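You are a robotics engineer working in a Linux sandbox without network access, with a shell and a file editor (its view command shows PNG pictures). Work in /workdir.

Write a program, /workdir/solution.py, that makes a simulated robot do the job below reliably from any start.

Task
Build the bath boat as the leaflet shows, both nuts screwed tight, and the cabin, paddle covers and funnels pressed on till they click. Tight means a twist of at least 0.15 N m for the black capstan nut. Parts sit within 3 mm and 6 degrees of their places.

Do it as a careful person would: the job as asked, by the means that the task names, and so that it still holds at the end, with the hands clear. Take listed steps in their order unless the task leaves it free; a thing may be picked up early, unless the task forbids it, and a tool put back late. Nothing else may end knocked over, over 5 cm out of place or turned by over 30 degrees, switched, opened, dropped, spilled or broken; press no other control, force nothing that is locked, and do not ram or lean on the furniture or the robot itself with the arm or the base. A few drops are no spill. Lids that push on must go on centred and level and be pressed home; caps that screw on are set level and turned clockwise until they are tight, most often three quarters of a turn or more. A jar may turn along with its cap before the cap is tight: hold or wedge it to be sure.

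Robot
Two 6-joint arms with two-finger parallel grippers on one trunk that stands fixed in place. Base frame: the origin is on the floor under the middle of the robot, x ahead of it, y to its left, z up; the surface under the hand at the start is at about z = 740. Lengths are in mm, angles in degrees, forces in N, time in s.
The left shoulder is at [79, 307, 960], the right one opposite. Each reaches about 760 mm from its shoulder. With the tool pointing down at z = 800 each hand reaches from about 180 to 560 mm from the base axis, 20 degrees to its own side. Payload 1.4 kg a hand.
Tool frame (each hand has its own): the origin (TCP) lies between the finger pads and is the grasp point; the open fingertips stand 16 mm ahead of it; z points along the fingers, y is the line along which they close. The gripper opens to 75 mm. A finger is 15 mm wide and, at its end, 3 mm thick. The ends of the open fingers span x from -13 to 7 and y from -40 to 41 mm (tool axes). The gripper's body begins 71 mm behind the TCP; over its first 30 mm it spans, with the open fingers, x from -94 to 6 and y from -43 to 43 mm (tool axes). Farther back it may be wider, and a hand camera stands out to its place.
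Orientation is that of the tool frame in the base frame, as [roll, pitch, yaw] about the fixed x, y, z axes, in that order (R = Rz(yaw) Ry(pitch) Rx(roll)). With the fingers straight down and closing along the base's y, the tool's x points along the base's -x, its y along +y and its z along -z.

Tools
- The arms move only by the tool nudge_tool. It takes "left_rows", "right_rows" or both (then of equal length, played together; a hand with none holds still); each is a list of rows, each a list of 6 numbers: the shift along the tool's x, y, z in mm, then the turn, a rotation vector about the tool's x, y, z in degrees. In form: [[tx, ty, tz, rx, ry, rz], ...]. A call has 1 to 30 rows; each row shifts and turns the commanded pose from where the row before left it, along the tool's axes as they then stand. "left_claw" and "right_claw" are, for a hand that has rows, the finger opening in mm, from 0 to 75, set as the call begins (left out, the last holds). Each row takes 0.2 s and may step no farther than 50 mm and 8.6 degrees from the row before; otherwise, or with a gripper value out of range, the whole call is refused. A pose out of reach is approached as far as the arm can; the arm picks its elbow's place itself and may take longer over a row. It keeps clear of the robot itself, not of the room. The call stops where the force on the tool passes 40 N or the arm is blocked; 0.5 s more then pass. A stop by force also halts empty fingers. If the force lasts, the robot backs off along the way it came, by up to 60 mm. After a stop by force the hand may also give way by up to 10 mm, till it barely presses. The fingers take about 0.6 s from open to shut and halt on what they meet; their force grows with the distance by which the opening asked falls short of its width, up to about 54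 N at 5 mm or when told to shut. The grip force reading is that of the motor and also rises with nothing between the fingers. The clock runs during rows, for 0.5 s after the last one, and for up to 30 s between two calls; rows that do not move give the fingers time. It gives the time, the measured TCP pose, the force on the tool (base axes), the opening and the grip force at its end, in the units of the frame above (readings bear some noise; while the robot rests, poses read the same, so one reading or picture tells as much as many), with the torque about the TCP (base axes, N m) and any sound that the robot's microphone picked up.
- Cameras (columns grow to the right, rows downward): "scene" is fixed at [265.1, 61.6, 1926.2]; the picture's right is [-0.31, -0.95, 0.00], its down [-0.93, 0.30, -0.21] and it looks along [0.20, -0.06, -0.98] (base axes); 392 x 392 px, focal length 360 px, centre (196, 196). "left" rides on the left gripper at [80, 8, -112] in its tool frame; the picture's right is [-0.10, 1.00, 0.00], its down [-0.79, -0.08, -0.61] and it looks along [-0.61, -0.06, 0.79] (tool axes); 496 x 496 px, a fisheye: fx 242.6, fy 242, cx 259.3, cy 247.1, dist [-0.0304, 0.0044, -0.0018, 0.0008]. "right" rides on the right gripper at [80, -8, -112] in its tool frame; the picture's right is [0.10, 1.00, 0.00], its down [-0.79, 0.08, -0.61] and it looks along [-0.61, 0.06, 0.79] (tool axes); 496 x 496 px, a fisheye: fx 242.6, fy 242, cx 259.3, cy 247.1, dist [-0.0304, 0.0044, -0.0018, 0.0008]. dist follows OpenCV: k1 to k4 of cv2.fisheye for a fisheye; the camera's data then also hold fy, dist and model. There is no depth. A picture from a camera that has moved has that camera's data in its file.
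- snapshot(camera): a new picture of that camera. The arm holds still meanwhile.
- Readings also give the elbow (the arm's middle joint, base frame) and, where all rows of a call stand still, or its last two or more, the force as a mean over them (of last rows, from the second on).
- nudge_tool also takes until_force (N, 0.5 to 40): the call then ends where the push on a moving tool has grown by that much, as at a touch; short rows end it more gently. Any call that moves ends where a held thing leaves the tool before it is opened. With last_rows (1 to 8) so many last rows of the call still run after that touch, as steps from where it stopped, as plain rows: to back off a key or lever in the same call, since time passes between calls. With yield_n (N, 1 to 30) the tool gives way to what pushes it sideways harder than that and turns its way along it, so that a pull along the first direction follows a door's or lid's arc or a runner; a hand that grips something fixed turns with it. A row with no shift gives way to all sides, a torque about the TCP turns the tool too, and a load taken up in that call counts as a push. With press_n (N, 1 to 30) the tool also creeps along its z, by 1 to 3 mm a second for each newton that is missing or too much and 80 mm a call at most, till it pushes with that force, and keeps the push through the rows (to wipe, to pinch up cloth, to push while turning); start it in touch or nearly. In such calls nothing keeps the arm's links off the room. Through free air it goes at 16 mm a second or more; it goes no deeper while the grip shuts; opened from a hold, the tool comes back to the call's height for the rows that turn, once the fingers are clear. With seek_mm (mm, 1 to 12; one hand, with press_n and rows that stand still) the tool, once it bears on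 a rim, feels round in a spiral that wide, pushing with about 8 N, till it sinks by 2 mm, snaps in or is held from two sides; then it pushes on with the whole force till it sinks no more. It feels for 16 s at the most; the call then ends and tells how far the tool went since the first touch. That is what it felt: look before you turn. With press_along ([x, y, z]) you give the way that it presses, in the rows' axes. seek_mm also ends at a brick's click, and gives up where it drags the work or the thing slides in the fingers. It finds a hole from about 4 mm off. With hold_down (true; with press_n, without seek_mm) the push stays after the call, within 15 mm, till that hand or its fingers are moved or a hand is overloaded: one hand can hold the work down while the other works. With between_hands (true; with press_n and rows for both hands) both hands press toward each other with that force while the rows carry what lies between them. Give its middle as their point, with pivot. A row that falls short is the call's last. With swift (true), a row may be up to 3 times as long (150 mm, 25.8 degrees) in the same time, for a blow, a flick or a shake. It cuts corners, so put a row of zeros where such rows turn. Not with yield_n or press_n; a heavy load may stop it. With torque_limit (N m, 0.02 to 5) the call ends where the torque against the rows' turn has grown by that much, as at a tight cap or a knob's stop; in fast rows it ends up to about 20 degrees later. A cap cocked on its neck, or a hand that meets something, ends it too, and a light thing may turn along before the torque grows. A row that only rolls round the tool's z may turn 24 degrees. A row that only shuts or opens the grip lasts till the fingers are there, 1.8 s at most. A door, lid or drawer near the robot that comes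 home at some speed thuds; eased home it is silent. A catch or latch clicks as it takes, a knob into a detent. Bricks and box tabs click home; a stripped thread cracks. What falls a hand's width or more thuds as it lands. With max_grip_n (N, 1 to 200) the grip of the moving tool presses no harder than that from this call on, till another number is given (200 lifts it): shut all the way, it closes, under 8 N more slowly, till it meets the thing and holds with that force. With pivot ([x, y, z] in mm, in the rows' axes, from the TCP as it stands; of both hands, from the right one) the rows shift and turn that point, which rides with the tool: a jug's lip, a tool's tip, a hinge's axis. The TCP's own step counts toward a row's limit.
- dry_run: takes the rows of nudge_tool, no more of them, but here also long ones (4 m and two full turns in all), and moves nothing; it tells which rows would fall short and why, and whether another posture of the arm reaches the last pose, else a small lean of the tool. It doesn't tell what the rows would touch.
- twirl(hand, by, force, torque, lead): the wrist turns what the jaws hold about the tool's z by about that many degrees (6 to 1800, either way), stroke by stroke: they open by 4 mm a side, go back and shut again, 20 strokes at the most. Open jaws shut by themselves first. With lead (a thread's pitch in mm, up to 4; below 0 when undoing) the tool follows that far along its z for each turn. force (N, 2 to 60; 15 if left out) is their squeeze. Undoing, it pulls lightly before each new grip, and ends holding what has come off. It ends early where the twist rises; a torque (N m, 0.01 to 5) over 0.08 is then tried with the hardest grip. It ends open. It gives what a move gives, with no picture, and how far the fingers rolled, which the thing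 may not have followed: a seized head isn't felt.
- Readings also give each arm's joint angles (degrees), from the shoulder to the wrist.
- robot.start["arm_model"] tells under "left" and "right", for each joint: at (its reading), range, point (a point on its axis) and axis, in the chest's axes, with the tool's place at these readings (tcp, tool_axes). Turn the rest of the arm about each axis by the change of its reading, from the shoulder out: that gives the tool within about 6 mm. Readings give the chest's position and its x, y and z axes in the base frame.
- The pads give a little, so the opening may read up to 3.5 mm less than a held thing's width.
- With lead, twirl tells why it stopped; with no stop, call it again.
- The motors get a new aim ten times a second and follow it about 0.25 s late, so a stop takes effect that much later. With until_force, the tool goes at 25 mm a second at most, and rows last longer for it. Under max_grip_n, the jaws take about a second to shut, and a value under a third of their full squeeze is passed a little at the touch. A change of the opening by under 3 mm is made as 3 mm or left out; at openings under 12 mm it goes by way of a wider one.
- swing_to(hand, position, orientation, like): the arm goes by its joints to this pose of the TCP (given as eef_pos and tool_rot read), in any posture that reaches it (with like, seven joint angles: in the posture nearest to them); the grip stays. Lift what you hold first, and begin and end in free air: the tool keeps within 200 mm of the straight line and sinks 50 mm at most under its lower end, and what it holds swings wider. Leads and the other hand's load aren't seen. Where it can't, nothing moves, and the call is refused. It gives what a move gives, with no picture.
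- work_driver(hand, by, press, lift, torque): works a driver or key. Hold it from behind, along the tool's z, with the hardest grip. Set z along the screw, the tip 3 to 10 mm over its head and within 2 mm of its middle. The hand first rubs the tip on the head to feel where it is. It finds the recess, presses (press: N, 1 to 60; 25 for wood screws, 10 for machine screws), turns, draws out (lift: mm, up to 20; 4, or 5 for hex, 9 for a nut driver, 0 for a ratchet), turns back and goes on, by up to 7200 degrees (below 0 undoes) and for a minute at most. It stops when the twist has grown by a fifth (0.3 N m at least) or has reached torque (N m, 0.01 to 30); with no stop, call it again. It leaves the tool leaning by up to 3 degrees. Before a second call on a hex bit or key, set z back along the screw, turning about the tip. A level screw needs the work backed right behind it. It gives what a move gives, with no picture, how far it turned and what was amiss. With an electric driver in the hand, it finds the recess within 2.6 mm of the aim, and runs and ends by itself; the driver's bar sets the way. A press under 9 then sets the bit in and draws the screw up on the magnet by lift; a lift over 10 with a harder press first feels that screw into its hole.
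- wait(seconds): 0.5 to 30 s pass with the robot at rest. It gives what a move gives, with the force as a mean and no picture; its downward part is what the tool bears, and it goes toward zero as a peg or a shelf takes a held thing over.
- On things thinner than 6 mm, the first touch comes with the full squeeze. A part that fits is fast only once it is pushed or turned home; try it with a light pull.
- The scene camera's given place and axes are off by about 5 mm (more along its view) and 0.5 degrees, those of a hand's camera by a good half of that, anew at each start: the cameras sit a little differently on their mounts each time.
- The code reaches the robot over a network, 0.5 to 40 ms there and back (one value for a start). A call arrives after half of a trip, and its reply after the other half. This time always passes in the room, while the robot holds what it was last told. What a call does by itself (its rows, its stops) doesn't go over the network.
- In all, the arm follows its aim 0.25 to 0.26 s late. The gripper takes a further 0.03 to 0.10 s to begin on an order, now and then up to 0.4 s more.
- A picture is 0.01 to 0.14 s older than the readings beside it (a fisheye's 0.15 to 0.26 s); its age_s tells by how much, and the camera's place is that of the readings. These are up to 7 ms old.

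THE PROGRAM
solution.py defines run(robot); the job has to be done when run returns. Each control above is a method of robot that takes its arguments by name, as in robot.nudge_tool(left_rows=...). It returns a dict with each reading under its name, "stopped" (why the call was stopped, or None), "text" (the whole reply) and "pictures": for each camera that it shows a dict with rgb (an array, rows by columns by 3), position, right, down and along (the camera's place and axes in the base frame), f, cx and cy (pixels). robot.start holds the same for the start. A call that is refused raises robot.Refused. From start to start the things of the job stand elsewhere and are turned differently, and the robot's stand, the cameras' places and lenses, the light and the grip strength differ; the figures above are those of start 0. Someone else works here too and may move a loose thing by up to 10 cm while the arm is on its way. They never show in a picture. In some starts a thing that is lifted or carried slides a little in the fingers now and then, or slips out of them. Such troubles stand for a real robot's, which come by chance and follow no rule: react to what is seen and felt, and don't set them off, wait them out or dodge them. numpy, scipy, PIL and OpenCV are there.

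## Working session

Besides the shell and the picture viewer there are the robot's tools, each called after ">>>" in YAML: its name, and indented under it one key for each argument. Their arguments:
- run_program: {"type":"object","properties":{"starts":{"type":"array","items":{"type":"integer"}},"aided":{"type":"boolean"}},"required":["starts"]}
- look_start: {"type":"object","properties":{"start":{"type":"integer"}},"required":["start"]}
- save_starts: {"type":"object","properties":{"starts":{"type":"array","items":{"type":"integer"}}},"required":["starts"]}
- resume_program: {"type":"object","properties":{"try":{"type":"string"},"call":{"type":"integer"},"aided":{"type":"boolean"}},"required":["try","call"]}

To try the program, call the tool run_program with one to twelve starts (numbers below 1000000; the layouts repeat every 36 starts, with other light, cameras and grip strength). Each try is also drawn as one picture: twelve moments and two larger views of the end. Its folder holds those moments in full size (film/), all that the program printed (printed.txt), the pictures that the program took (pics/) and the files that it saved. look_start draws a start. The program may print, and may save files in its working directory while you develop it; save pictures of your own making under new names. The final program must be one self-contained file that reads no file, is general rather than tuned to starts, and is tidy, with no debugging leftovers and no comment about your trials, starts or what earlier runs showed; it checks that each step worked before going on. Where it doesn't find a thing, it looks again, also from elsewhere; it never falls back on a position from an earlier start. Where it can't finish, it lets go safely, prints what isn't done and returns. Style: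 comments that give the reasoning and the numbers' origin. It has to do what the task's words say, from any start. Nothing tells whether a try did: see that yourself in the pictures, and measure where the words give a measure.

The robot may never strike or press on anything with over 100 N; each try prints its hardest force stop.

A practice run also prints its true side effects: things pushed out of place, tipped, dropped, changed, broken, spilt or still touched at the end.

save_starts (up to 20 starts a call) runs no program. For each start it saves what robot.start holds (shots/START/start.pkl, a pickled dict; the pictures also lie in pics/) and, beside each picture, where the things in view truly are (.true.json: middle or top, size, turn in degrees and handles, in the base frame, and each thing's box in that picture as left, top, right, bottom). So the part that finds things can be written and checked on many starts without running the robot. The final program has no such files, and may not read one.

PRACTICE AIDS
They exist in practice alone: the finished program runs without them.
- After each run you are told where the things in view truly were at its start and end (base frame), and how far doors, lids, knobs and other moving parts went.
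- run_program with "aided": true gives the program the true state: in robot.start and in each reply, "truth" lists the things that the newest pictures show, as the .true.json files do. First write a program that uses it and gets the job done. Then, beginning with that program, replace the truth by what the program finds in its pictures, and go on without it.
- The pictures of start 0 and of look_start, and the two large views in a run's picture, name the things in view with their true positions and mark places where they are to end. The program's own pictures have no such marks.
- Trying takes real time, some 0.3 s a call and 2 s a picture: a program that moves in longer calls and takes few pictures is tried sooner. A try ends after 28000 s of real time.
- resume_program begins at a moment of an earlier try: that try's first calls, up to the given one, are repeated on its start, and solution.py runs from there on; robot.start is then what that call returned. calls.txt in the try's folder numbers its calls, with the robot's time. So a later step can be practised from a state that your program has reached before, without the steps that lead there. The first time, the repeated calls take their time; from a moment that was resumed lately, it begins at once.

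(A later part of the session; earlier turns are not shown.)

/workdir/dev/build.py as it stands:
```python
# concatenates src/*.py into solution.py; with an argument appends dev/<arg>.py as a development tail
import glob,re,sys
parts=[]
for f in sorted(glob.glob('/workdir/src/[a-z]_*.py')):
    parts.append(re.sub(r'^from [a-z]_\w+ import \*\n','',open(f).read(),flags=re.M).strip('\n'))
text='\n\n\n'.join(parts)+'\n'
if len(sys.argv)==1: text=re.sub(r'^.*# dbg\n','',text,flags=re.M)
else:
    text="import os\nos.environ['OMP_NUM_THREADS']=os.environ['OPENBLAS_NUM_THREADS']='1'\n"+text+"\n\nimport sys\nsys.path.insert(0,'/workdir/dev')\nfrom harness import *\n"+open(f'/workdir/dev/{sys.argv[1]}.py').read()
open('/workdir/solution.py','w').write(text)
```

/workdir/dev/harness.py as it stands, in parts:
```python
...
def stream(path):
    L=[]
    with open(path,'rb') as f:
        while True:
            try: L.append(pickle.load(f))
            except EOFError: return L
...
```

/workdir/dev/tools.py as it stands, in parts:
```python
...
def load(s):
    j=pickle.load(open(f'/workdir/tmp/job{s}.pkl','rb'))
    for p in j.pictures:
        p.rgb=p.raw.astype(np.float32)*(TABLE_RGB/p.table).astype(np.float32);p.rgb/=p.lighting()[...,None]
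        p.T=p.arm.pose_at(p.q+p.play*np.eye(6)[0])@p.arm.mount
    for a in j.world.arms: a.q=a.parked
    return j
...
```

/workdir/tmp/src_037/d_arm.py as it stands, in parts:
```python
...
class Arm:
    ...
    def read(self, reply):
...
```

```bash
cd /workdir && ls && ls dev src && wc -l src/*.py && cat dev/last && cat dev/tail_sab.py && cat dev/tail_steps.py
```

```text
dev
looks.pkl
pics
runs
shots
solution.py
src
start0
tmp
dev:
__pycache__
an1.py
armfit.py
boot.py
bt.py
build.py
cal1.py
cal2.py
cal3.py
cal4.py
cal5.py
cal6.py
cal7.py
cal8.py
cg.py
cl.py
ds.py
e2.py
e3.py
e4.py
e5.py
e6.py
e7.py
e8.py
e9.py
ed.py
fg.py
fs.py
harness.py
hb.py
hbias.py
hp.py
hs.py
jq.py
kin.py
last
lay.py
lens.py
lg
lib.py
lk.py
m2.py
m3.py
m4.py
measure.py
mv.py
pk.py
pk2.py
rw.py
sb
shapes_param.py
show.py
sn.py
spy.py
st.py
sub.py
sv.py
t1.py
t2.py
t_a.py
t_acc.py
t_b.py
t_bar.py
t_bar2.py
t_body.py
t_c.py
t_col.py
t_d.py
t_d89.py
t_e.py
t_ed.py
t_f.py
t_f2.py
t_f3.py
t_find.py
t_flip.py
t_g.py
t_h.py
t_i.py
t_j.py
t_k.py
t_l.py
t_lf.py
t_lh.py
t_m.py
t_mount.py
t_n.py
t_o.py
t_obs.py
t_p.py
t_q.py
t_r.py
t_s.py
t_sc.py
t_show.py
t_st.py
t_sv.py
t_t.py
t_top.py
t_u.py
t_v.py
t_w.py
t_world.py
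t_x.py
t_y.py
tail_body.py
tail_close.py
tail_id.py
tail_nut.py
tail_nut2.py
tail_sab.py
tail_skew.py
tail_steps.py
tail_survey.py
tail_tow.py
tools.py
tr.py
vis.py

src:
__pycache__
a_geometry.py
b_parts.py
c_vision.py
d_arm.py
e_world.py
f_search.py
g_motion.py
h_plan.py
i_hands.py
j_job.py
   274 src/a_geometry.py
   228 src/b_parts.py
   273 src/c_vision.py
   284 src/d_arm.py
   184 src/e_world.py
   207 src/f_search.py
   190 src/g_motion.py
   278 src/h_plan.py
   375 src/i_hands.py
   354 src/j_job.py
  2647 total
5
exec(open('/workdir/dev/tail_steps.py').read())
_attempt=attempt
def displace(job,name,move):
    th=job.part[name];T0=th.T;job.boat.remove(th);h=job.hands
    hold=Route(job.table,th,Grips(th),T0).first_hold();h.pick(th,hold);arm=hold.arm
    H=job.part['hull'].T;T=H@move@inv(H)@T0@inv(th.T)
    arm.settle(raised(T,30),2);arm.settle(raised(T,2),2);h.release(arm)
    job.world.tie(th,job.part['hull'],T0,[0.3]*6);job.boat.append(th);print('  DISPLACED',name)
def attempt(job,s):
    if s.part=='deck': displace(job,'wheels',shift(-8,-3,12)@turn(z=5))
    if s.part=='mast': displace(job,'life ring',shift(0,-75,-45))
    _attempt(job,s)
exec(open('/workdir/dev/spy.py').read())
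class TooLong(BaseException): pass
def _guard(*a,**k):
    if REC[0].n>1900 or len(FAILED)>0 and REC[0].n>FN[0]+60: raise TooLong()
_wrap(World,'look',_guard)
def attempt(job,s):
    if job.part[s.base] not in job.boat: print('  SKIPPED');return
    try:
        while s in job.left: job.persist(job.advance)
        report(job,s)
    except Setback as e:
        print('  FAILED',s.part,e);FAILED.append(s.part);job.left.remove(s);FN[0]=FN[0] or REC[0].n
        job.hands.regroup()
        job.persist(job.withdraw)
FAILED=[];FN=[0]
def steps_of(job):
    return [('survey',lambda:(job.survey(),job.take_stock())),('moor',lambda:job.persist(job.moor))]+[(s.part,lambda s=s:attempt(job,s)) for s in SLOTS]+[('end',lambda:job.persist(job.withdraw))]
def run(robot): drive(robot,steps_of,int(open('/workdir/dev/last').read()));print('failed',FAILED)
```

```bash
cd /workdir && cat src/j_job.py
```

```text
from i_hands import *

# ----------------------------------------------------------------------- job

# Survey poses of the left hand (the right one's are mirrored): x, y, z, the way it faces, its tilt forward.
LOOKOUTS = ((400, 170, 970, -20, 18), (330, 130, 950, -15, 0), (340, 340, 950, 5, 0), (420, 390, 940, 40, 22),
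            (520, 350, 920, 5, 30), (500, 140, 920, -10, 30))
TOURS = (0, (-35, 25, -15, 12, 6), (-15, -40, -20, -12, 8))   # offsets to these; what glare hides on one tour shows on the next
LOOSE = ('rudder', 'wheelhouse', 'life ring', 'mast')   # nothing holds these down
STOWED = ('wheels', 'ballast bar')                      # nor these, till the deck is on
LEDGES = {'deck': RIM + DECK, 'cabin': RIM + DECK + CABIN + 2}   # heights on the boat where a dropped part may lie


class Job:
    def __init__(self, robot):
        self.robot, self.things = robot, kit()
        self.world = World(robot, self.things)
        self.part = {thing.name: thing for thing in self.things}
        self.boat = [self.part['hull']]   # the parts that move as one
        self.left = list(SLOTS)           # the steps still to do
        self.pictures, self.grips, self.misses, self.hemmed_in, self.setbacks = [], {}, [], [], []
        self.table, self.hands, self.berth, self.moored = None, None, None, None

    def lookout(self, arm, k, offset=0):
        x, y, z, facing, tilt = np.add(LOOKOUTS[k], offset)
        return arm.joints_for(shift(x, arm.sign * y, z) @ turn(z=arm.sign * facing) @ turn(y=180 - tilt))

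    def glance(self, arm, q):
        """Go to q, take a picture and calibrate on the fingers and the hull."""
        world, hull = self.world, self.part['hull']
        with suppress(Setback):   # a picture from nearby will do
            arm.follow(q)
        picture = world.look(arm)
        self.pictures.append(picture)
        world.observe(picture)
        if hull.T is None:
            for score, T in sightings(world, [picture], hull)[:1]:
                if score > 0.45:
                    world.place(hull, shift(T[0, 3], T[1, 3], TABLE_Z) @ turn(z=heading(T[:, 0])), [25, 25, 0.1, 0.05, 0.05, 6])
        if hull.T is not None:
            world.observe(picture, hull)

    def tour(self, offset=0):
        for arm in self.world.arms:
            for k in range(len(LOOKOUTS)):
                self.glance(arm, [self.lookout(arm, k, offset)])
            arm.swing(arm.parked)

    def calibrate(self, arm):
        """Look at the hull in postures as unlike each other as may be, so that each joint's error shows."""
        visited, home = [arm.q], self.lookout(arm, 0)
        for k in range(8):
            target = apply(self.part['hull'].T, [60 * (k % 3 - 1), 0, 20])
            T = viewpoints(arm, target, (330, 260)[k % 2])
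            x, y, z = np.concatenate([apply(T, BODY_POINTS), fingers_at(T, 75)], axis=1).T
            # The room isn't known yet, but the space over the middle of the table is free, short of the leaning leaflet.
            free = (x > SHELF) & (x < np.minimum(490 + LEAN * (z - TABLE_Z), 620)) & (np.abs(y) < 480) & (z > TABLE_Z + 110)
            options = arm.joints_for(T[free.all(0)])
            if len(options):
                apart = np.linalg.norm((options[:, None] - visited) * [1, 1, 1, 1, 1, 0.4], axis=2).min(1)
                visited.append(options[np.argmax(apart)])
                self.glance(arm, [home, visited[-1]])
        with suppress(Setback):
            arm.follow([home, arm.parked])

    def survey(self):
        for arm in self.world.arms:
            arm.swing(arm.parked)
        doubt = self.world.P.copy()
        hull = self.part['hull']
        for offset in TOURS:
            if hull.T is None:
                self.tour(offset)
        if hull.T is None:
            raise Setback('the hull is nowhere to be seen')
        for arm in self.world.arms:
            self.calibrate(arm)
        # The first pictures were fitted from a poor guess, so start the filter anew from where it has got to.
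        for _ in range(2):
            self.world.P = doubt.copy()
            self.world.loosen(hull, [25, 25, 0.1, 0.05, 0.05, 6])
            self.world.review(self.pictures[::-1], [None, hull])

    def take_stock(self):
        """Find all parts in the survey's pictures. The small pale ones come last: they resemble patches of the cabin."""
        world, part = self.world, self.part
        pale = [part['ballast bar'], part['wheelhouse']]
        sought = [thing for thing in self.things if thing.colours]
        part['leaflet'].T = leaflet_pose(self.pictures)
        for offset in TOURS:
            missing = [thing for thing in sought if thing.T is None]
            if missing and offset:
                self.tour(offset)
            for late in (False, True):
                assign(world, self.pictures, [thing for thing in missing if (thing in pale) == late], self.things)
        if part['wheels'].T is not None and part['mast'].T is not None:
            wheels, mast = part['wheels'].middle(), part['mast'].middle()
            world.place(part['holder'], shift(*wheels[:2], TABLE_Z) @ turn(z=heading(mast - wheels) - heading(SOCKET)), LYING)
            for thing in self.things:
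                if thing.T is not None and thing.pinches and not thing.perches:
                    allow_leaning(world, thing, [part['holder']])
        world.review(self.pictures, [thing for thing in sought if thing.T is not None])
        for thing in sought:
            thing.lost = thing.T is None
        self.table = Table(world, self.pictures)
        self.pictures = []
        self.hands = Hands(world, self.table, self.boat)

    def views_of(self, place, distance):
        """Three views of a place for a free hand: the steepest, and two from other sides."""
        relief, views = self.table.relief(), []
        for arm in sorted(self.world.arms, key=lambda arm: np.linalg.norm(place - arm.shoulder) + 300 * bool(arm.held)):
            T = viewpoints(arm, place, distance)
            T = T[relief.admits(arm, T) & (relief.over(fingers_at(T, 75), 14) > (90 if arm.held else 25))]
            sights = unit((T @ arm.mount)[:, :3, 3] - place)
            merit = sights[:, 2].copy()
            while len(T) and len(views) < 3:
                k = np.argmax(merit)
                views.append((arm, T[k]))
                merit -= np.maximum(0.5 - np.linalg.norm(sights - sights[k], axis=1), 0)
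        return views

    def spot(self, thing, pictures, stands, level, enough):
        """Search pictures for a thing that stands so, this high over the table. Places where it was missed twice don't count."""
        world, relief = self.world, self.table.relief()
        others = [other for other in self.things if other.T is not None and not other.holder]
        misses = np.reshape([place for other, place in self.misses if other is thing], (-1, 3))
        near = grown(relief.room.astype(np.uint8), 60) > 0
        if relief.leaflet is not None:   # its drawings show the very parts
            near &= convex_region(apply(relief.leaflet, self.part['leaflet'].shape.corners)) == 0

        def allowed(place):
            borne = thing in self.boat or relief.grown[14][cells(place)] > TABLE_Z + level - 5
            return borne and near[cells(place)] and (np.linalg.norm(misses - place, axis=1) < 20).sum() < 2
        thing.stands = [raised(stand, level) for stand in stands]
        small = [other for other in others if other.shape.radius < 80 and 0 < other.middle()[2] - TABLE_Z - level < 49
                 and (other in self.boat or still_there(pictures, other))]
        assign(world, pictures, [thing], small, enough, allowed)
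        if thing.T is not None and thing not in self.boat:
            allow_leaning(world, thing, others)
            proper = laid_flat(thing, thing.T, thing.rests + thing.perches)
            thing.tumbled = bool(np.linalg.norm(twist_to(thing.T, proper)[3:]) > 30)

    def find(self, thing):
        """Look for a thing that isn't where it was: first around there, then all over the table, and on the boat too."""
        world, pictures = self.world, []
        was = {other: other.T for other in (self.boat if thing in self.boat else [thing])}
        if thing in self.boat:
            ways = [(thing.rests, thing.T[2, 3] - TABLE_Z)]
        else:
            levels = [0] + [level for name, level in LEDGES.items() if self.part[name] in self.boat]
            ways = [(thing.perches, 0)] * len(thing.perches) + [(thing.rests + thing.tumbles, level) for level in levels]
        views = [(arm, arm.pose_at(self.lookout(arm, k))) for arm in world.arms for k in range(len(LOOKOUTS))]
        if thing.T is not None:
            self.misses.append((thing, thing.middle()))
            views = self.views_of(np.r_[thing.middle()[:2], TABLE_Z], 290) + views[::1 if thing.middle()[1] > 0 else -1]
        thing.lost = True
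        for arm, T in views:
            self.hands.use(arm)
            travel(arm, self.table.relief(), T, None if arm.held else 75)
            pictures.append(world.look(arm))
            for stands, level in ways if len(pictures) > 1 else ():
                for other in was:
                    other.T = None
                self.spot(thing, pictures, stands, level, np.interp(len(pictures), [2, len(views)], [0.55, 0.25]))
                thing.lost = thing.T is None
                for other, T in was.items():
                    if thing.lost:
                        other.T = T
                    elif other is not thing:
                        world.tie(other, thing, thing.T @ inv(was[thing]) @ T, [0.3] * 6)
                if not thing.lost:
                    return
        self.misses = []
        raise Setback(f'the {thing.name} is nowhere to be seen')

    def fetch(self, thing, goal):
        """Get the thing into a hand that can bring it to its goal. Returns the symmetry it will get there with."""
        for arm in self.world.arms:
            if arm.held not in (None, thing):
                self.fetch(arm.held, None)
        if thing.shape not in self.grips:
            self.grips[thing.shape] = Grips(thing)
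        for _ in range(6):
            if thing.lost:
                self.find(thing)
            route = Route(self.table, thing, self.grips[thing.shape], goal)
            if not thing.holder:
                hold = route.first_hold()
                if np.isinf(hold.cost) and self.drift() > 20 and thing not in self.hemmed_in:
                    self.hemmed_in.append(thing)
                    raise OutOfReach(f'the boat lies in the way to the {thing.name}')
                if np.isinf(hold.cost):
                    thing.lost = True   # even if it can't be towed: it may have been mistaken
                    self.hands.drag([thing], *self.table.tow(thing))
                    self.misses = []
                    continue
                self.hands.pick(thing, hold)
            stop = route.best_stop()
            if np.isinf(stop.cost):
                raise OutOfReach(f'no way to put down the {thing.name}')
            if stop.symmetry is not None:
                return stop.symmetry
            self.hands.put_down(thing, stop.pose)
            if goal is None:
                return None
        raise Setback(f'the {thing.name} gets no nearer to its place')

    def moor(self):
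        """Set the hull where both hands can work on it."""
        hull = self.part['hull']
        if not hull.holder:
            self.berth, blocking = self.table.berth(hull, [self.part[name] for name in ('holder', 'leaflet', 'deck')])
            for thing in blocking:
                self.fetch(thing, None)
        if self.berth is not None:
            self.fetch(hull, self.berth)
            self.hands.put_down(hull, self.berth)
        self.moored = hull.T

    def drift(self):
        """How far the ends of the boat have been pushed from where it was moored."""
        ends = [(-150, 0, 0), (150, 0, 0)]
        if self.moored is None:
            return 0.0
        return np.linalg.norm(apply(self.boat[0].T, ends) - apply(self.moored, ends), axis=1).max()

    def keep_berth(self, leeway):
        """If the boat has drifted farther than this, slide it back."""
        for _ in range(4):
            if self.drift() < leeway:
                return
            self.hands.drag(self.boat, *self.table.haul(self.boat, self.moored))
            leeway, self.misses = min(leeway, 35), []
            self.find(self.hands.landmarks(None)[0])

    def sits(self, slot, arm=None, wanted=2):
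        """Whether a part is on its place, but for the last of the way. One view can't tell high from near, so it takes two."""
        world, hands, thing, base = self.world, self.hands, self.part[slot.part], self.part[slot.base]
        seats = slot.T @ thing.symmetries
        seat = seats[np.argmax(((base.T @ seats)[:, :3, :3] * thing.T[:3, :3]).sum((1, 2)))]
        height = np.clip((thing.T - base.T @ seat)[2, 3], 0, slot.rest)
        world.tie(thing, base, raised(base.T @ seat, height), [1.2, 1.2, 2.5, 2.5, 2.5, 1.5])
        world.jostle(self.boat, 1, 0.4)
        marks = [other for other in hands.landmarks(base) if other is not thing]

        def right():
            off = twist_to(base.T @ seat, thing.T)
            print('   misfit', count, off)   # dbg
            off[2] -= np.clip(off[2], 0, 1.5 * slot.rest)
            if slot.screws:   # once on its post a nut can't be askew; and if it has caught, it must not be lifted again
                return np.linalg.norm(off[:3]) < 6
            return np.linalg.norm(off[:3]) < 2.7 and np.linalg.norm(off[3:]) < 5   # the task allows 3 mm and 6 degrees
        count = sum(thing in hands.see(eye, *marks, thing, unsettled=thing) for eye in (hands.watcher, arm) if eye)
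        for eye, T in self.views_of(thing.middle(), 200):
            if count >= wanted and right():
                return True
            hands.use(eye)
            travel(eye, self.table.relief(), T, None if eye.held else 75)
            count += thing in hands.see(eye, *marks, thing, unsettled=thing)
        thing.lost = count == 0
        return count > 0 and right()

    def audit(self):
        """Look over the parts that only lie on the boat. One that has been knocked off its place is next to be mounted."""
        loose = LOOSE if self.part['deck'] in self.boat else LOOSE + STOWED
        for slot in SLOTS:
            if slot.part in loose and slot not in self.left and not self.sits(slot, None, 1):
                self.boat.remove(self.part[slot.part])
                self.left.insert(0, slot)
                raise Setback(f'the {slot.part} has been knocked off its place')

    def mount(self, slot):
        thing, base, hands, arm = self.part[slot.part], self.part[slot.base], self.hands, None
        if thing not in self.boat:
            symmetry = self.fetch(thing, base.T @ slot.T)
            arm = thing.holder
            if len(self.setbacks) % 4 == 2:   # another part may be in its way
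                self.audit()
            try:
                hands.insert(thing, slot, base, symmetry)
            except Setback:
                if not hands.clicked():   # the click's jolt may stop the arm
                    raise
            self.boat.append(thing)
            hands.release(arm)
        if not (slot.spot and hands.clicked()) and not self.sits(slot, arm):
            self.boat.remove(thing)
            raise Setback(f'the {thing.name} does not sit right')
        if slot.screws:
            arm = hands.screw(thing, slot, base)
            if not self.sits(slot, arm, 1) or (thing.T - base.T @ slot.T)[2, 3] > 3:
                thing.lost = False
                raise Setback(f'the {thing.name} is not down on the deck')
        if slot.spot:
            if not hands.clicked():
                hands.press(thing, slot.spot)
            self.world.tie(thing, base, frame(thing.T, (base.T @ slot.T)[:3, 3]), [0.3] * 6)

    def advance(self):
        """Mount the next part. After the last one, make sure that all still sit."""
        cramped = self.setbacks and isinstance(self.setbacks[-1], OutOfReach)
        if self.left:
            self.keep_berth(20 if cramped else 80 if len(self.setbacks) < 4 else np.inf)
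            self.mount(self.left[0])
            del self.left[0]
        if not self.left:
            self.audit()

    def persist(self, step):
        """Carry out a step; after a setback, see how things stand and go on from there."""
        self.setbacks = []
        while len(self.setbacks) < 16:
            try:
                if self.setbacks:
                    self.hands.regroup()
                for thing in self.boat:
                    if thing.lost:
                        self.find(thing)
                return step()
            except Setback as setback:
                self.setbacks.append(setback)
                print('  SETBACK', setback)   # dbg
            except (ValueError, IndexError, cv2.error) as error:   # such as a fit to a picture that shows nothing
                self.setbacks.append(Setback(f'a picture or a plan made no sense ({error})'))
                print('  SETBACK ERROR', __import__('traceback').format_exc())   # dbg
        raise self.setbacks[-1]

    def withdraw(self):
        """Lay down whatever is still held, and get both hands clear."""
        for arm in self.world.arms:
            if arm.held:
                self.fetch(arm.held, None)
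        self.hands.use(None)


def run(robot):
    job = Job(robot)
    try:
        job.survey()
        job.take_stock()
        with suppress(Setback):   # the boat may still be built where it lies
            job.persist(job.moor)
        for _ in range(len(SLOTS) + 5):   # a few steps may have to be done again
            if job.left:
                job.persist(job.advance)
    except Setback as setback:
        print(f'Stopped: {setback}.')
    print(f'Not done: {", ".join(slot.part for slot in job.left)}.' if job.left else 'The boat is built.')
    if job.hands:
        try:
            job.persist(job.withdraw)
        except Setback as setback:
            print(f'The hands are not clear: {setback}.')
```

```bash
cd /workdir && echo 99 > dev/last && python3 dev/build.py tail_sab && cat dev/spy.py | head -120
```

```text
# development only: logging wrappers; exec'd inside the built solution
import pickle,time,contextlib,traceback,sys,os
np.set_printoptions(precision=1,suppress=True,linewidth=200)
LOOKS=open('looks.pkl','wb');REC=[None];BASE=[0]
def ncall(): return REC[0].n+BASE[0]
def _wrap(cls,name,before=None,after=None):
    f=getattr(cls,name)
    def g(self,*a,**k):
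        if before: before(self,*a,**k)
        r=f(self,*a,**k)
        if after: after(self,r,*a,**k)
        return r
    setattr(cls,name,g)
_seen=[]
def _obs(w,r,p,thing=None,*a,**k):
    if thing is None or getattr(p,'n',None)!=REC[0].n: return
    _seen.append(f"{thing.name.split()[-1][:5]}{'' if r else '!'} {w.last.merit:.2f}/{w.last.length:.0f}")
    pickle.dump((p.n,p.T,p.arm.side,p.arm.mount,p.arm.opening,thing.name,w.last.T,w.last.score,bool(r),{t.name:inv(p.T)@t.pose() for t in w.things if t.T is not None}),LOOKS);LOOKS.flush()
def _look(w,p,arm): p.n=REC[0].n;_seen.clear()
_wrap(World,'observe',after=_obs);_wrap(World,'look',after=_look)
_wrap(Hands,'see',after=lambda h,r,arm,*t,**k: print(f'  #{REC[0].n} see',arm.side[0],' '.join(_seen)))
def lean(T): return round(float(np.degrees(np.arccos(np.clip(-T[2,2],-1,1)))))
_wrap(Hands,'pick',lambda h,t,hold: print(f' pick {t.name} {hold.arm.side} at',t.middle()[:2].round(),'lean',lean(t.T@hold.pose),'w',hold.width,'skew',hold.skew,f'cost {hold.cost:.1f} call',ncall()),
      lambda h,r,t,hold: print('  held: span',hold.arm.span,'pinch',apply(t.T,hold.middle),'planned',apply(inv(hold.pose),hold.middle),'turned',twist_to(inv(hold.pose),t.T)[3:]))
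_wrap(Hands,'put_down',lambda h,t,T: print(f' put {t.name} at',apply(T,t.shape.middle)[:2].round(),'lean',lean(T@inv(t.T)),'call',ncall()))
_wrap(Hands,'insert',lambda h,t,s,b,S,*a: print(f' insert {t.name} lean',lean(b.T@s.T@S@inv(t.T)),'call',ncall()))
def _read(a,r,reply):
    extra={k:v for k,v in reply.items() if not k.startswith(('left','right','chest','head','stopped ','stops so')) and k not in('t','text','pictures','truth','arm_model') and v}
    if extra and REC[0]: print(f'  #{REC[0].n}',extra)
_wrap(Arm,'read',after=_read)
def save_job(job,step):
    r=job.robot;pics=job.pictures;job.pictures=[];job.robot=job.world.robot=None;g=job.grips;job.grips={}
    for a in job.world.arms: a.robot=None;a.reply={k:v for k,v in a.reply.items() if k!='pictures'}
    state=dict(P=job.world.P,table=job.world.table,arms=[{k:v for k,v in vars(a).items() if k not in('robot','held','planned')} for a in job.world.arms],
      things={t.name:t.T for t in job.things},more={t.name:(t.stands,t.lost) for t in job.things},tab={k:v for k,v in vars(job.table).items() if k!='world'},boat=[t.name for t in job.boat],step=step,moored=job.moored,call=ncall(),t=r.last['t'])
    pickle.dump(state,open(f'state{step}.pkl','wb'))
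    job.robot=job.world.robot=r;job.pictures=pics;job.grips=g
    for a in job.world.arms: a.robot=r
def load_job(rec):
    """Find the saved state whose clock and pose match the resumed start."""
    import glob
    for f in sorted(glob.glob('/workdir/runs/*/state*.pkl'),reverse=True):
        st=pickle.load(open(f,'rb'))
        if abs(st['t']-rec.start['t'])<0.15 and all(np.linalg.norm(np.subtract(st['arms'][0]['reply'][k],rec.start[k]))<3 or np.linalg.norm(np.subtract(st['arms'][1]['reply'][k],rec.start[k]))<3 for k in('left_eef_pos','right_eef_pos')): break
    else: raise RuntimeError('no state')
    start=dict(rec.start);first=pickle.load(open('/workdir/shots/0/start.pkl','rb'))
    rec.start={**first,**{k:v for k,v in start.items() if k!='pictures'}}
    job=Job(rec);job.world.P=st['P'];job.world.table=st['table']
    for a,v in zip(job.world.arms,st['arms']): vars(a).update(v)
    for t in job.things:
        if t.name not in st['things']: continue
        t.T=st['things'][t.name]
        if 'more' in st: t.stands,t.lost=st['more'][t.name]
    job.table=Table.__new__(Table);vars(job.table).update(st['tab']);job.table.world=job.world
    job.boat[:]=[job.part[n] for n in st['boat']];job.hands=Hands(job.world,job.table,job.boat);job.left=[s for s in SLOTS if s.part not in st['boat']];job.grips={};BASE[0]=st['call']
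    job.moored=st['moored'] if 'moored' in st else pickle.load(open(os.path.dirname(f)+'/state1.pkl','rb'))['things']['hull']
    print('resumed',f);return job,st['step']
def drive(robot,steps_of,last=99):
    rec=REC[0]=Recorder(robot);out=[]
    with open('log.txt','w',buffering=1) as f, contextlib.redirect_stdout(f):
        try:
            if robot.start['t']>1: job,done=load_job(rec)
            else: job,done=Job(rec),-1
            for k,(name,step) in enumerate(steps_of(job)):
                if done<k<=last:
                    t0=time.process_time();print('==',k,name,'call',ncall());step();save_job(job,k);out.append(f'{k}:{ncall()}');print(f'   cpu {time.process_time()-t0:.0f}')
        except BaseException as e:
            traceback.print_exc(file=f);out.append(repr(e)[:150])
    print(' '.join(out))

TRUE={'rudder':'rudder','wheels':'wheels','bar':'bar','deck':'deck','nut':'nut','cabin':'boat cabin','roof':'roof','funnel':'funnel','wheelhouse':'wheelhouse','ring':'ring','mast':'mast'}
def report(job,slot):
    seen=REC[0].seen;th=job.part[slot.part];key=TRUE.get(slot.part.split()[-1],slot.part.split()[0]+' paddle')
    ref=[t for t in seen if 'hull' in t['name']];me=[t for t in seen if key in t['name']]
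    if not ref or not me: return
    H=frame(turn(z=ref[0]['yaw']),ref[0]['centre'])@shift(*-job.part['hull'].shape.middle)
    T=slot.T;b=slot.base
    while b!='hull': s=[s for s in SLOTS if s.part==b][0];T=s.T@T;b=s.base
    t=min(me,key=lambda t:np.linalg.norm(t['centre']-apply(H@T,th.shape.middle)))
    print('  TRUE',slot.part,apply(inv(H),t['centre'])-apply(T,th.shape.middle),'yaw',wrap(t['yaw']-ref[0]['yaw']),'tilt',t['tilt'],'hull',ref[0]['centre'],ref[0]['yaw'])
_wrap(Hands,'drag',lambda h,ts,arm,touch,way: print(' drag',ts[0].name,ts[0].middle().round(),round(heading(ts[0].T[:,0])),arm.side,'touch',apply(touch,(0,0,16)).round(),'lean',lean(ts[0].T@touch),'way',way.round(),'call',ncall()))
_wrap(Job,'find',lambda j,t: print(' find',t.name,'call',ncall()),lambda j,r,t: print('  found at',t.middle().round(),'up',t.T[2,:3],'call',ncall()))
```

>>> resume_program:
  try: "037_start88"
  call: 998
  aided: true

```text
start 88: the program ran to its end; ended at 1983 s after 0 calls; force stops 0; side effects: none; picture: runs/040_start88/film.png
truly, at the start (base frame, mm): blue boat hull middle [514.0, 126.0, 770.0], turned 101.0 degrees; steel ballast bar middle [433.0, 82.0, 750.0], turned 165.0 degrees; orange paddle wheels middle [674.0, -136.0, 774.0], turned -80.0 degrees; yellow rudder middle [634.0, -249.0, 749.0], turned -113.0 degrees; brown boat deck middle [627.0, 147.0, 751.0], turned -79.0 degrees; teal cabin roof middle [613.0, 445.0, 748.0], turned 34.0 degrees; cream wheelhouse middle [503.0, -113.0, 754.0], turned -147.0 degrees; life ring middle [377.0, 324.0, 745.0], turned 24.0 degrees; black capstan nut middle [347.0, 104.0, 749.0], turned -35.0 degrees; black capstan nut middle [338.0, -7.0, 749.0], turned 55.0 degrees; red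 paddle cover middle [383.0, 500.0, 749.0], turned -22.0 degrees; green paddle cover middle [303.0, 448.0, 749.0], turned -172.0 degrees; white boat cabin middle [505.0, -357.0, 760.0], turned 165.0 degrees; yellow boat funnel middle [701.0, -26.0, 751.0], turned 48.0 degrees; yellow boat funnel middle [616.0, -63.0, 751.0], turned -48.0 degrees
truly, at the end (base frame, mm): blue boat hull middle [399.0, -67.0, 770.0], turned 124.0 degrees; steel ballast bar middle [372.0, -27.0, 754.0], turned 124.0 degrees; yellow rudder middle [482.0, -190.0, 769.0], turned 124.0 degrees; brown boat deck middle [389.0, -53.0, 791.0], turned 124.0 degrees; teal cabin roof middle [392.0, -58.0, 828.0], turned 124.0 degrees; cream wheelhouse middle [375.0, -32.0, 839.0], turned 125.0 degrees; white mast middle [714.0, -214.0, 787.0], turned -80.0 degrees; life ring middle [461.0, -159.0, 791.0], turned 18.0 degrees; black capstan nut middle [348.0, 9.0, 795.0], turned 33.0 degrees; black capstan nut middle [438.0, -124.0, 795.0], turned 178.0 degrees; red paddle cover middle [361.0, -85.0, 795.0], turned 124.0 degrees; green paddle cover middle [429.0, -39.0, 795.0], turned 123.0 degrees; white boat cabin middle [393.0, -58.0, 812.0], turned 125.0 degrees; yellow boat funnel middle [394.0, -60.0, 846.0], turned 131.0 degrees; yellow boat funnel middle [410.0, -83.0, 846.0], turned -45.0 degrees; wooden parts holder middle [681.0, -175.0, 758.0], turned -80.0 degrees
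EOFError('Ran out of input')
failed []
```

```bash
cd /workdir; df -h /workdir /tmp | cat; cat runs/040_start88/log.txt | tail -8; find runs -name 'state*.pkl' -size 0; du -sh runs
```

```text
Filesystem      Size  Used Avail Use% Mounted on
/dev/vda        252G   20G   62G  25% /
/dev/vda        252G   20G   62G  25% /
Traceback (most recent call last):
  File "<string>", line 62, in drive
  File "<string>", line 43, in load_job
EOFError: Ran out of input
18G	runs
```

```bash
cd /workdir && ls runs | tail -8; ls -la runs/039_start89 runs/040_start88 runs/038* | head -60; cat dev/build.py; cat dev/harness.py | head -60
```

```text
sv_029_start11
sv_029_start12
sv_029_start13
sv_029_start14
sv_029_start15
sv_029_start4
sv_029_start8
sv_029_start9
runs/038_start89:
total 7460
drwxr-xr-x   4 agent agent    4096 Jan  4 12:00 .
drwxr-xr-x 131 agent agent    4096 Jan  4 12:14 ..
-rw-r--r--   1 agent agent 5063145 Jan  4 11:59 calls.pkl
-rw-r--r--   1 agent agent    5771 Jan  1  1970 calls.txt
drwxr-xr-x   2 agent agent    4096 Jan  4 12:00 film
-rw-r--r--   1 agent agent 1154230 Jan  1  1970 film.png
-rw-r--r--   1 agent agent    1340 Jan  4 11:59 log.txt
-rw-r--r--   1 agent agent   78322 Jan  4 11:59 looks.pkl
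drwxr-xr-x   2 agent agent    4096 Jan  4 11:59 pics
-rw-r--r--   1 agent agent      16 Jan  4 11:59 printed.txt
-rw-r--r--   1 agent agent  143866 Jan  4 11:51 solution.py
-rw-r--r--   1 agent agent 1151289 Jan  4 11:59 state5.pkl

runs/039_start89:
total 53608
drwxr-xr-x   4 agent agent     4096 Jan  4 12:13 .
drwxr-xr-x 131 agent agent     4096 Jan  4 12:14 ..
-rw-r--r--   1 agent agent 51305731 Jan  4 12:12 calls.pkl
-rw-r--r--   1 agent agent    13000 Jan  1  1970 calls.txt
drwxr-xr-x   2 agent agent     4096 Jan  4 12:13 film
-rw-r--r--   1 agent agent  1106927 Jan  1  1970 film.png
-rw-r--r--   1 agent agent    13448 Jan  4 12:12 log.txt
-rw-r--r--   1 agent agent  1107543 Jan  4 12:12 looks.pkl
drwxr-xr-x   2 agent agent    12288 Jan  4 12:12 pics
-rw-r--r--   1 agent agent       16 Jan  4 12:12 printed.txt
-rw-r--r--   1 agent agent   144238 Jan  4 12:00 solution.py
-rw-r--r--   1 agent agent  1151673 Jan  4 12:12 state5.pkl

runs/040_start88:
total 1572
drwxr-xr-x   4 agent agent    4096 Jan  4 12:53 .
drwxr-xr-x 131 agent agent    4096 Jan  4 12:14 ..
-rw-r--r--   1 agent agent  295348 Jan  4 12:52 calls.pkl
-rw-r--r--   1 agent agent   22598 Jan  1  1970 calls.txt
drwxr-xr-x   2 agent agent    4096 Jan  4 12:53 film
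-rw-r--r--   1 agent agent 1113803 Jan  1  1970 film.png
-rw-r--r--   1 agent agent     139 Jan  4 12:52 log.txt
-rw-r--r--   1 agent agent       0 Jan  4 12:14 looks.pkl
drwxr-xr-x   2 agent agent    4096 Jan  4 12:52 pics
-rw-r--r--   1 agent agent      39 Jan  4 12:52 printed.txt
-rw-r--r--   1 agent agent  144238 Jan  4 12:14 solution.py
# concatenates src/*.py into solution.py; with an argument appends dev/<arg>.py as a development tail
import glob,re,sys
parts=[]
for f in sorted(glob.glob('/workdir/src/[a-z]_*.py')):
    parts.append(re.sub(r'^from [a-z]_\w+ import \*\n','',open(f).read(),flags=re.M).strip('\n'))
text='\n\n\n'.join(parts)+'\n'
if len(sys.argv)==1: text=re.sub(r'^.*# dbg\n','',text,flags=re.M)
else:
    text="import os\nos.environ['OMP_NUM_THREADS']=os.environ['OPENBLAS_NUM_THREADS']='1'\n"+text+"\n\nimport sys\nsys.path.insert(0,'/workdir/dev')\nfrom harness import *\n"+open(f'/workdir/dev/{sys.argv[1]}.py').read()
open('/workdir/solution.py','w').write(text)
import pickle,cv2,numpy as np,time,traceback,copy
cv2.setNumThreads(1)
def pack(r):
    r=dict(r)
    if r.get('pictures'):
        r['pictures']={k:{**p,'rgb':cv2.imencode('.png',np.asarray(p['rgb']),[cv2.IMWRITE_PNG_COMPRESSION,1])[1]} for k,p in r['pictures'].items()}
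    return r
def unpack(r):
    r=dict(r)
    if r.get('pictures'):
        r['pictures']={k:{**p,'rgb':cv2.imdecode(p['rgb'],cv2.IMREAD_COLOR)} for k,p in r['pictures'].items()}
    return r
class Recorder:
    """Logs every call and its reply to calls.pkl (a stream of pickles)."""
    def __init__(s,robot):
        s.seen=[];s.robot=robot;s.start=robot.start;s.Refused=robot.Refused;s.n=0;s.f=open('calls.pkl','wb');s.put('start',{},robot.start);s.last=robot.start
    def put(s,name,kw,r): pickle.dump((name,kw,pack(r)),s.f);s.f.flush()
    def __getattr__(s,name):
        if name.startswith('__'): raise AttributeError(name)
        def call(**kw):
            r=getattr(s.robot,name)(**kw);s.n+=1;s.put(name,kw,r);s.last=r if 't' in r else s.last;s.seen=r.get('truth') or s.seen;return r
        return call
def stream(path):
    L=[]
    with open(path,'rb') as f:
        while True:
            try: L.append(pickle.load(f))
            except EOFError: return L
class Ended(BaseException): pass
class Replay:
    class Refused(Exception): pass
    def __init__(s,run,n=0):
        s.L=stream(f'/workdir/runs/{run}/calls.pkl');s.start=unpack(s.L[0][2]);s.n=n
    def __getattr__(s,name):
        if name.startswith('__'): raise AttributeError(name)
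        def call(**kw):
            k=s.n+1
            while k<len(s.L) and s.L[k][0]!='snapshot': k+=1
            if name!='snapshot':
                k-=1
                while s.L[k][0]=='snapshot': k-=1
                return {**s.L[k][2],'stopped':None,'text':''}
            if k>=len(s.L): raise Ended(k)
            s.n=k;return unpack(s.L[k][2])
        return call
```

```bash
cd /workdir && export OMP_NUM_THREADS=1 && ls -la runs/037_start88/*.pkl runs/037_start89/*.pkl | awk '{print $5,$9}'; cat runs/037_start88/printed.txt; cat dev/tools.py | head -50
```

```text
106738077 runs/037_start88/calls.pkl
2559042 runs/037_start88/looks.pkl
1151019 runs/037_start88/state0.pkl
1150938 runs/037_start88/state1.pkl
1151431 runs/037_start88/state10.pkl
1151363 runs/037_start88/state11.pkl
1151697 runs/037_start88/state12.pkl
1152015 runs/037_start88/state13.pkl
1151686 runs/037_start88/state14.pkl
1151685 runs/037_start88/state15.pkl
1151307 runs/037_start88/state2.pkl
1151310 runs/037_start88/state3.pkl
1151312 runs/037_start88/state4.pkl
1151325 runs/037_start88/state5.pkl
1151499 runs/037_start88/state6.pkl
1151486 runs/037_start88/state7.pkl
1151683 runs/037_start88/state8.pkl
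1151659 runs/037_start88/state9.pkl
73300113 runs/037_start89/calls.pkl
1298389 runs/037_start89/looks.pkl
1151154 runs/037_start89/state0.pkl
1151075 runs/037_start89/state1.pkl
1151086 runs/037_start89/state2.pkl
1151238 runs/037_start89/state3.pkl
1151245 runs/037_start89/state4.pkl
0:62 1:97 2:159 3:191 4:231 5:283 6:393 7:506 8:603 9:650 10:707 11:756 12:824 13:925 14:952 15:998 Setback('no way to put down the mast')
failed ['mast']
from vis import *
from harness import *
from j_job import *
NAMES={'blue boat hull':['hull'],'steel ballast bar':['ballast bar'],'orange paddle wheels':['wheels'],'yellow rudder':['rudder'],'brown boat deck':['deck'],'teal cabin roof':['roof'],'cream wheelhouse':['wheelhouse'],'white mast':['mast'],'life ring':['life ring'],'black capstan nut':['first nut','second nut'],'red paddle cover':['red cover'],'green paddle cover':['green cover'],'white boat cabin':['cabin'],'yellow boat funnel':['first funnel','second funnel']}
def load(s):
    j=pickle.load(open(f'/workdir/tmp/job{s}.pkl','rb'))
    for p in j.pictures:
        p.rgb=p.raw.astype(np.float32)*(TABLE_RGB/p.table).astype(np.float32);p.rgb/=p.lighting()[...,None]
        p.T=p.arm.pose_at(p.q+p.play*np.eye(6)[0])@p.arm.mount
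    for a in j.world.arms: a.q=a.parked
    return j
def truths(s):
    D={}
    for t in truth(s):
        D[[n for n in NAMES[t['name']] if n not in D][0]]=t
    return D
def true_poses(t,thing):
    c=np.array(t['centre']);n=thing.name;Z=turn(z=t['yaw']);Rs=[Z]
    if 'cover' in n: Rs=[Z,Z@turn(z=180)]
    if t['tilt']>20:
        if 'funnel' in n: Rs=[turn(z=a)@turn(y=90) for a in range(0,360,15)]
        else: Rs=[Z@turn(x=a*t['tilt']) for a in(1,-1)]
    return [frame(R,c)@shift(*-thing.shape.middle) for R in Rs]
LEAF={0:(735,-146,-19),1:(585,195,8),2:(555,-80,-2),3:(630,155,0),4:(705,80,-4),6:(720,20,0),7:(705,15,-6),8:(805,108,6),9:(630,-100,-10),10:(555,-135,-6),11:(740,-125,-16),12:(590,150,2),13:(660,65,12),14:(655,-140,4),15:(685,-95,-2)}
def leaf(s):
    if s%36 in LEAF: x,y,a=LEAF[s%36];return shift(x,y,740)@turn(z=a)
def leaf_gap(L,P):
    x,y,z=apply(inv(L),P.reshape(-1,3)).T
    return np.maximum.reduce([(LEAN*z-x)*.866,np.abs(y)-212,z-262]).min()
def state(run,step):
    """The job as it stood after a step of a run."""
    st=pickle.load(open(f'/workdir/runs/{run}/state{step}.pkl','rb'))
    job=Job(SimpleNamespace(start=pickle.load(open('/workdir/shots/0/start.pkl','rb'))));job.world.P=st['P'];job.world.table=st['table']
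    for a,v in zip(job.world.arms,st['arms']): vars(a).update(v)
    for t in job.things:
        if t.name in st['things']: t.T=st['things'][t.name];t.stands,t.lost=st['more'][t.name]
    job.table=Table.__new__(Table);vars(job.table).update(st['tab']);job.table.world=job.world
    job.boat[:]=[job.part[n] for n in st['boat']];job.hands=Hands(job.world,job.table,job.boat);job.moored=st['moored']
    return job
def pictures_of(job,run,a,b):
    P=[]
    with open(f'/workdir/runs/{run}/calls.pkl','rb') as f:
        for i in range(b+1):
            n,kw,r=pickle.load(f)
            if i<a-3 or not isinstance(r,dict): continue
            if n=='snapshot':
                if i>=a:
                    job.world.robot=SimpleNamespace(snapshot=lambda camera:unpack(r));P.append(job.world.look(job.world.arms[kw['camera']=='right']));P[-1].n=i
            elif 'left_eef_pos' in r:
                for arm in job.world.arms: arm.read(r)
```

```bash
cd /workdir && sed -n 43p dev/spy.py; ls -la shots/0/start.pkl; export OMP_NUM_THREADS=1; cd dev; python3 -c "
from tools import *
import glob,__main__
for f in sorted(glob.glob('/workdir/runs/*/state*.pkl'),reverse=True)[:120]:
    try: pickle.load(open(f,'rb'))
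    except Exception as e: print(f,repr(e))
print(f)
"; ls -la /workdir/runs/sv_029_start9 | head
```

```text
        st=pickle.load(open(f,'rb'))
-rw-r--r-- 1 agent agent 1941880 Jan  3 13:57 shots/0/start.pkl
/workdir/runs/037_start118/state14.pkl
total 10860
drwxr-xr-x   2 agent agent     4096 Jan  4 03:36 .
drwxr-xr-x 131 agent agent     4096 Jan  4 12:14 ..
-rw-r--r--   1 agent agent 11109998 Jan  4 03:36 calls.pkl
```

```bash
cd /workdir && python3 - <<'E'
s=open('dev/spy.py').read()
s=s.replace("""        st=pickle.load(open(f,'rb'))
""","""        try: st=pickle.load(open(f,'rb'))
        except Exception as e: print('bad state',f,e);continue
""")
open('dev/spy.py','w').write(s)
E
python3 dev/build.py tail_sab
```

```text
(no output)
```

>>> resume_program:
  try: "037_start88"
  call: 998
  aided: true

```text
start 88: the program ran to its end; ended at 1983 s after 0 calls; force stops 0; side effects: none; picture: runs/041_start88/film.png
truly, at the start (base frame, mm): blue boat hull middle [514.0, 126.0, 770.0], turned 101.0 degrees; steel ballast bar middle [433.0, 82.0, 750.0], turned 165.0 degrees; orange paddle wheels middle [674.0, -136.0, 774.0], turned -80.0 degrees; yellow rudder middle [634.0, -249.0, 749.0], turned -113.0 degrees; brown boat deck middle [627.0, 147.0, 751.0], turned -79.0 degrees; teal cabin roof middle [613.0, 445.0, 748.0], turned 34.0 degrees; cream wheelhouse middle [503.0, -113.0, 754.0], turned -147.0 degrees; life ring middle [377.0, 324.0, 745.0], turned 24.0 degrees; black capstan nut middle [347.0, 104.0, 749.0], turned -35.0 degrees; black capstan nut middle [338.0, -7.0, 749.0], turned 55.0 degrees; red paddle cover middle [383.0, 500.0, 749.0], turned -22.0 degrees; green paddle cover middle [303.0, 448.0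, 749.0], turned -172.0 degrees; white boat cabin middle [505.0, -357.0, 760.0], turned 165.0 degrees; yellow boat funnel middle [701.0, -26.0, 751.0], turned 48.0 degrees; yellow boat funnel middle [616.0, -63.0, 751.0], turned -48.0 degrees
truly, at the end (base frame, mm): blue boat hull middle [399.0, -67.0, 770.0], turned 124.0 degrees; orange paddle wheels middle [394.0, -61.0, 771.0], turned -56.0 degrees; yellow rudder middle [482.0, -190.0, 769.0], turned 124.0 degrees; brown boat deck middle [389.0, -53.0, 791.0], turned 124.0 degrees; teal cabin roof middle [392.0, -58.0, 828.0], turned 124.0 degrees; cream wheelhouse middle [375.0, -32.0, 839.0], turned 125.0 degrees; white mast middle [714.0, -214.0, 787.0], turned -80.0 degrees; life ring middle [461.0, -159.0, 791.0], turned 18.0 degrees; black capstan nut middle [348.0, 9.0, 795.0], turned 33.0 degrees; black capstan nut middle [438.0, -124.0, 795.0], turned 178.0 degrees; red paddle cover middle [361.0, -85.0, 795.0], turned 124.0 degrees; green paddle cover middle [429.0, -39.0, 795.0], turned 123.0 degrees; white boat cabin middle [393.0, -58.0, 812.0], turned 125.0 degrees; yellow boat funnel middle [394.0, -60.0, 846.0], turned 131.0 degrees; yellow boat funnel middle [410.0, -83.0, 846.0], turned -45.0 degrees; wooden parts holder middle [681.0, -175.0, 758.0], turned -80.0 degrees
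RuntimeError('no state')
failed []
```

```bash
cd /workdir; cat runs/041_start88/log.txt | head -20; wc -l runs/041_start88/log.txt; tail -5 runs/041_start88/log.txt; export OMP_NUM_THREADS=1; cd dev; python3 -c "
from tools import *
st=pickle.load(open('/workdir/runs/037_start88/state15.pkl','rb'));print(st['t'],st['call'],[ (a['reply']['left_eef_pos'],a['reply']['right_eef_pos']) for a in st['arms']])
r=stream('/workdir/runs/041_start88/calls.pkl')[0][2];print(r['t'],r['left_eef_pos'],r['right_eef_pos'])
"; sed -n 996,1001p ../runs/037_start88/calls.txt; tail -3 ../runs/041_start88/calls.txt
```

```text
bad state /workdir/runs/025_start7/state1.pkl Ran out of input
bad state /workdir/runs/025_start5/state1.pkl Ran out of input
bad state /workdir/runs/025_start3/state1.pkl Ran out of input
bad state /workdir/runs/025_start2/state1.pkl Ran out of input
bad state /workdir/runs/025_start1/state1.pkl Ran out of input
bad state /workdir/runs/025_start0/state1.pkl Ran out of input
Traceback (most recent call last):
  File "<string>", line 63, in drive
  File "<string>", line 46, in load_job
RuntimeError: no state
10 runs/041_start88/log.txt
bad state /workdir/runs/025_start0/state1.pkl Ran out of input
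Traceback (most recent call last):
  File "<string>", line 63, in drive
  File "<string>", line 46, in load_job
RuntimeError: no state
1982.5 998 [([529.2, 1.3, 856.3], [463.6, -164.3, 844.0]), ([529.1, 1.3, 856.0], [465.7, -174.1, 854.8])]
1982.8 [529.2, 1.3, 856.1] [465.4, -174.3, 854.6]
996 1982.5 s swing_to
997 1982.5 s snapshot
998 1982.8 s snapshot
999 1990.9 s nudge_tool
1000 1995.7 s nudge_tool
1001 1995.7 s snapshot
996 1982.5 s swing_to
997 1982.5 s snapshot
998 1982.8 s snapshot
```

```bash
cd /workdir && sed -i "s/abs(st\['t'\]-rec.start\['t'\])<0.15/abs(st['t']-rec.start['t'])<1.5/" dev/spy.py && python3 dev/build.py tail_sab
```

```text
(no output)
```

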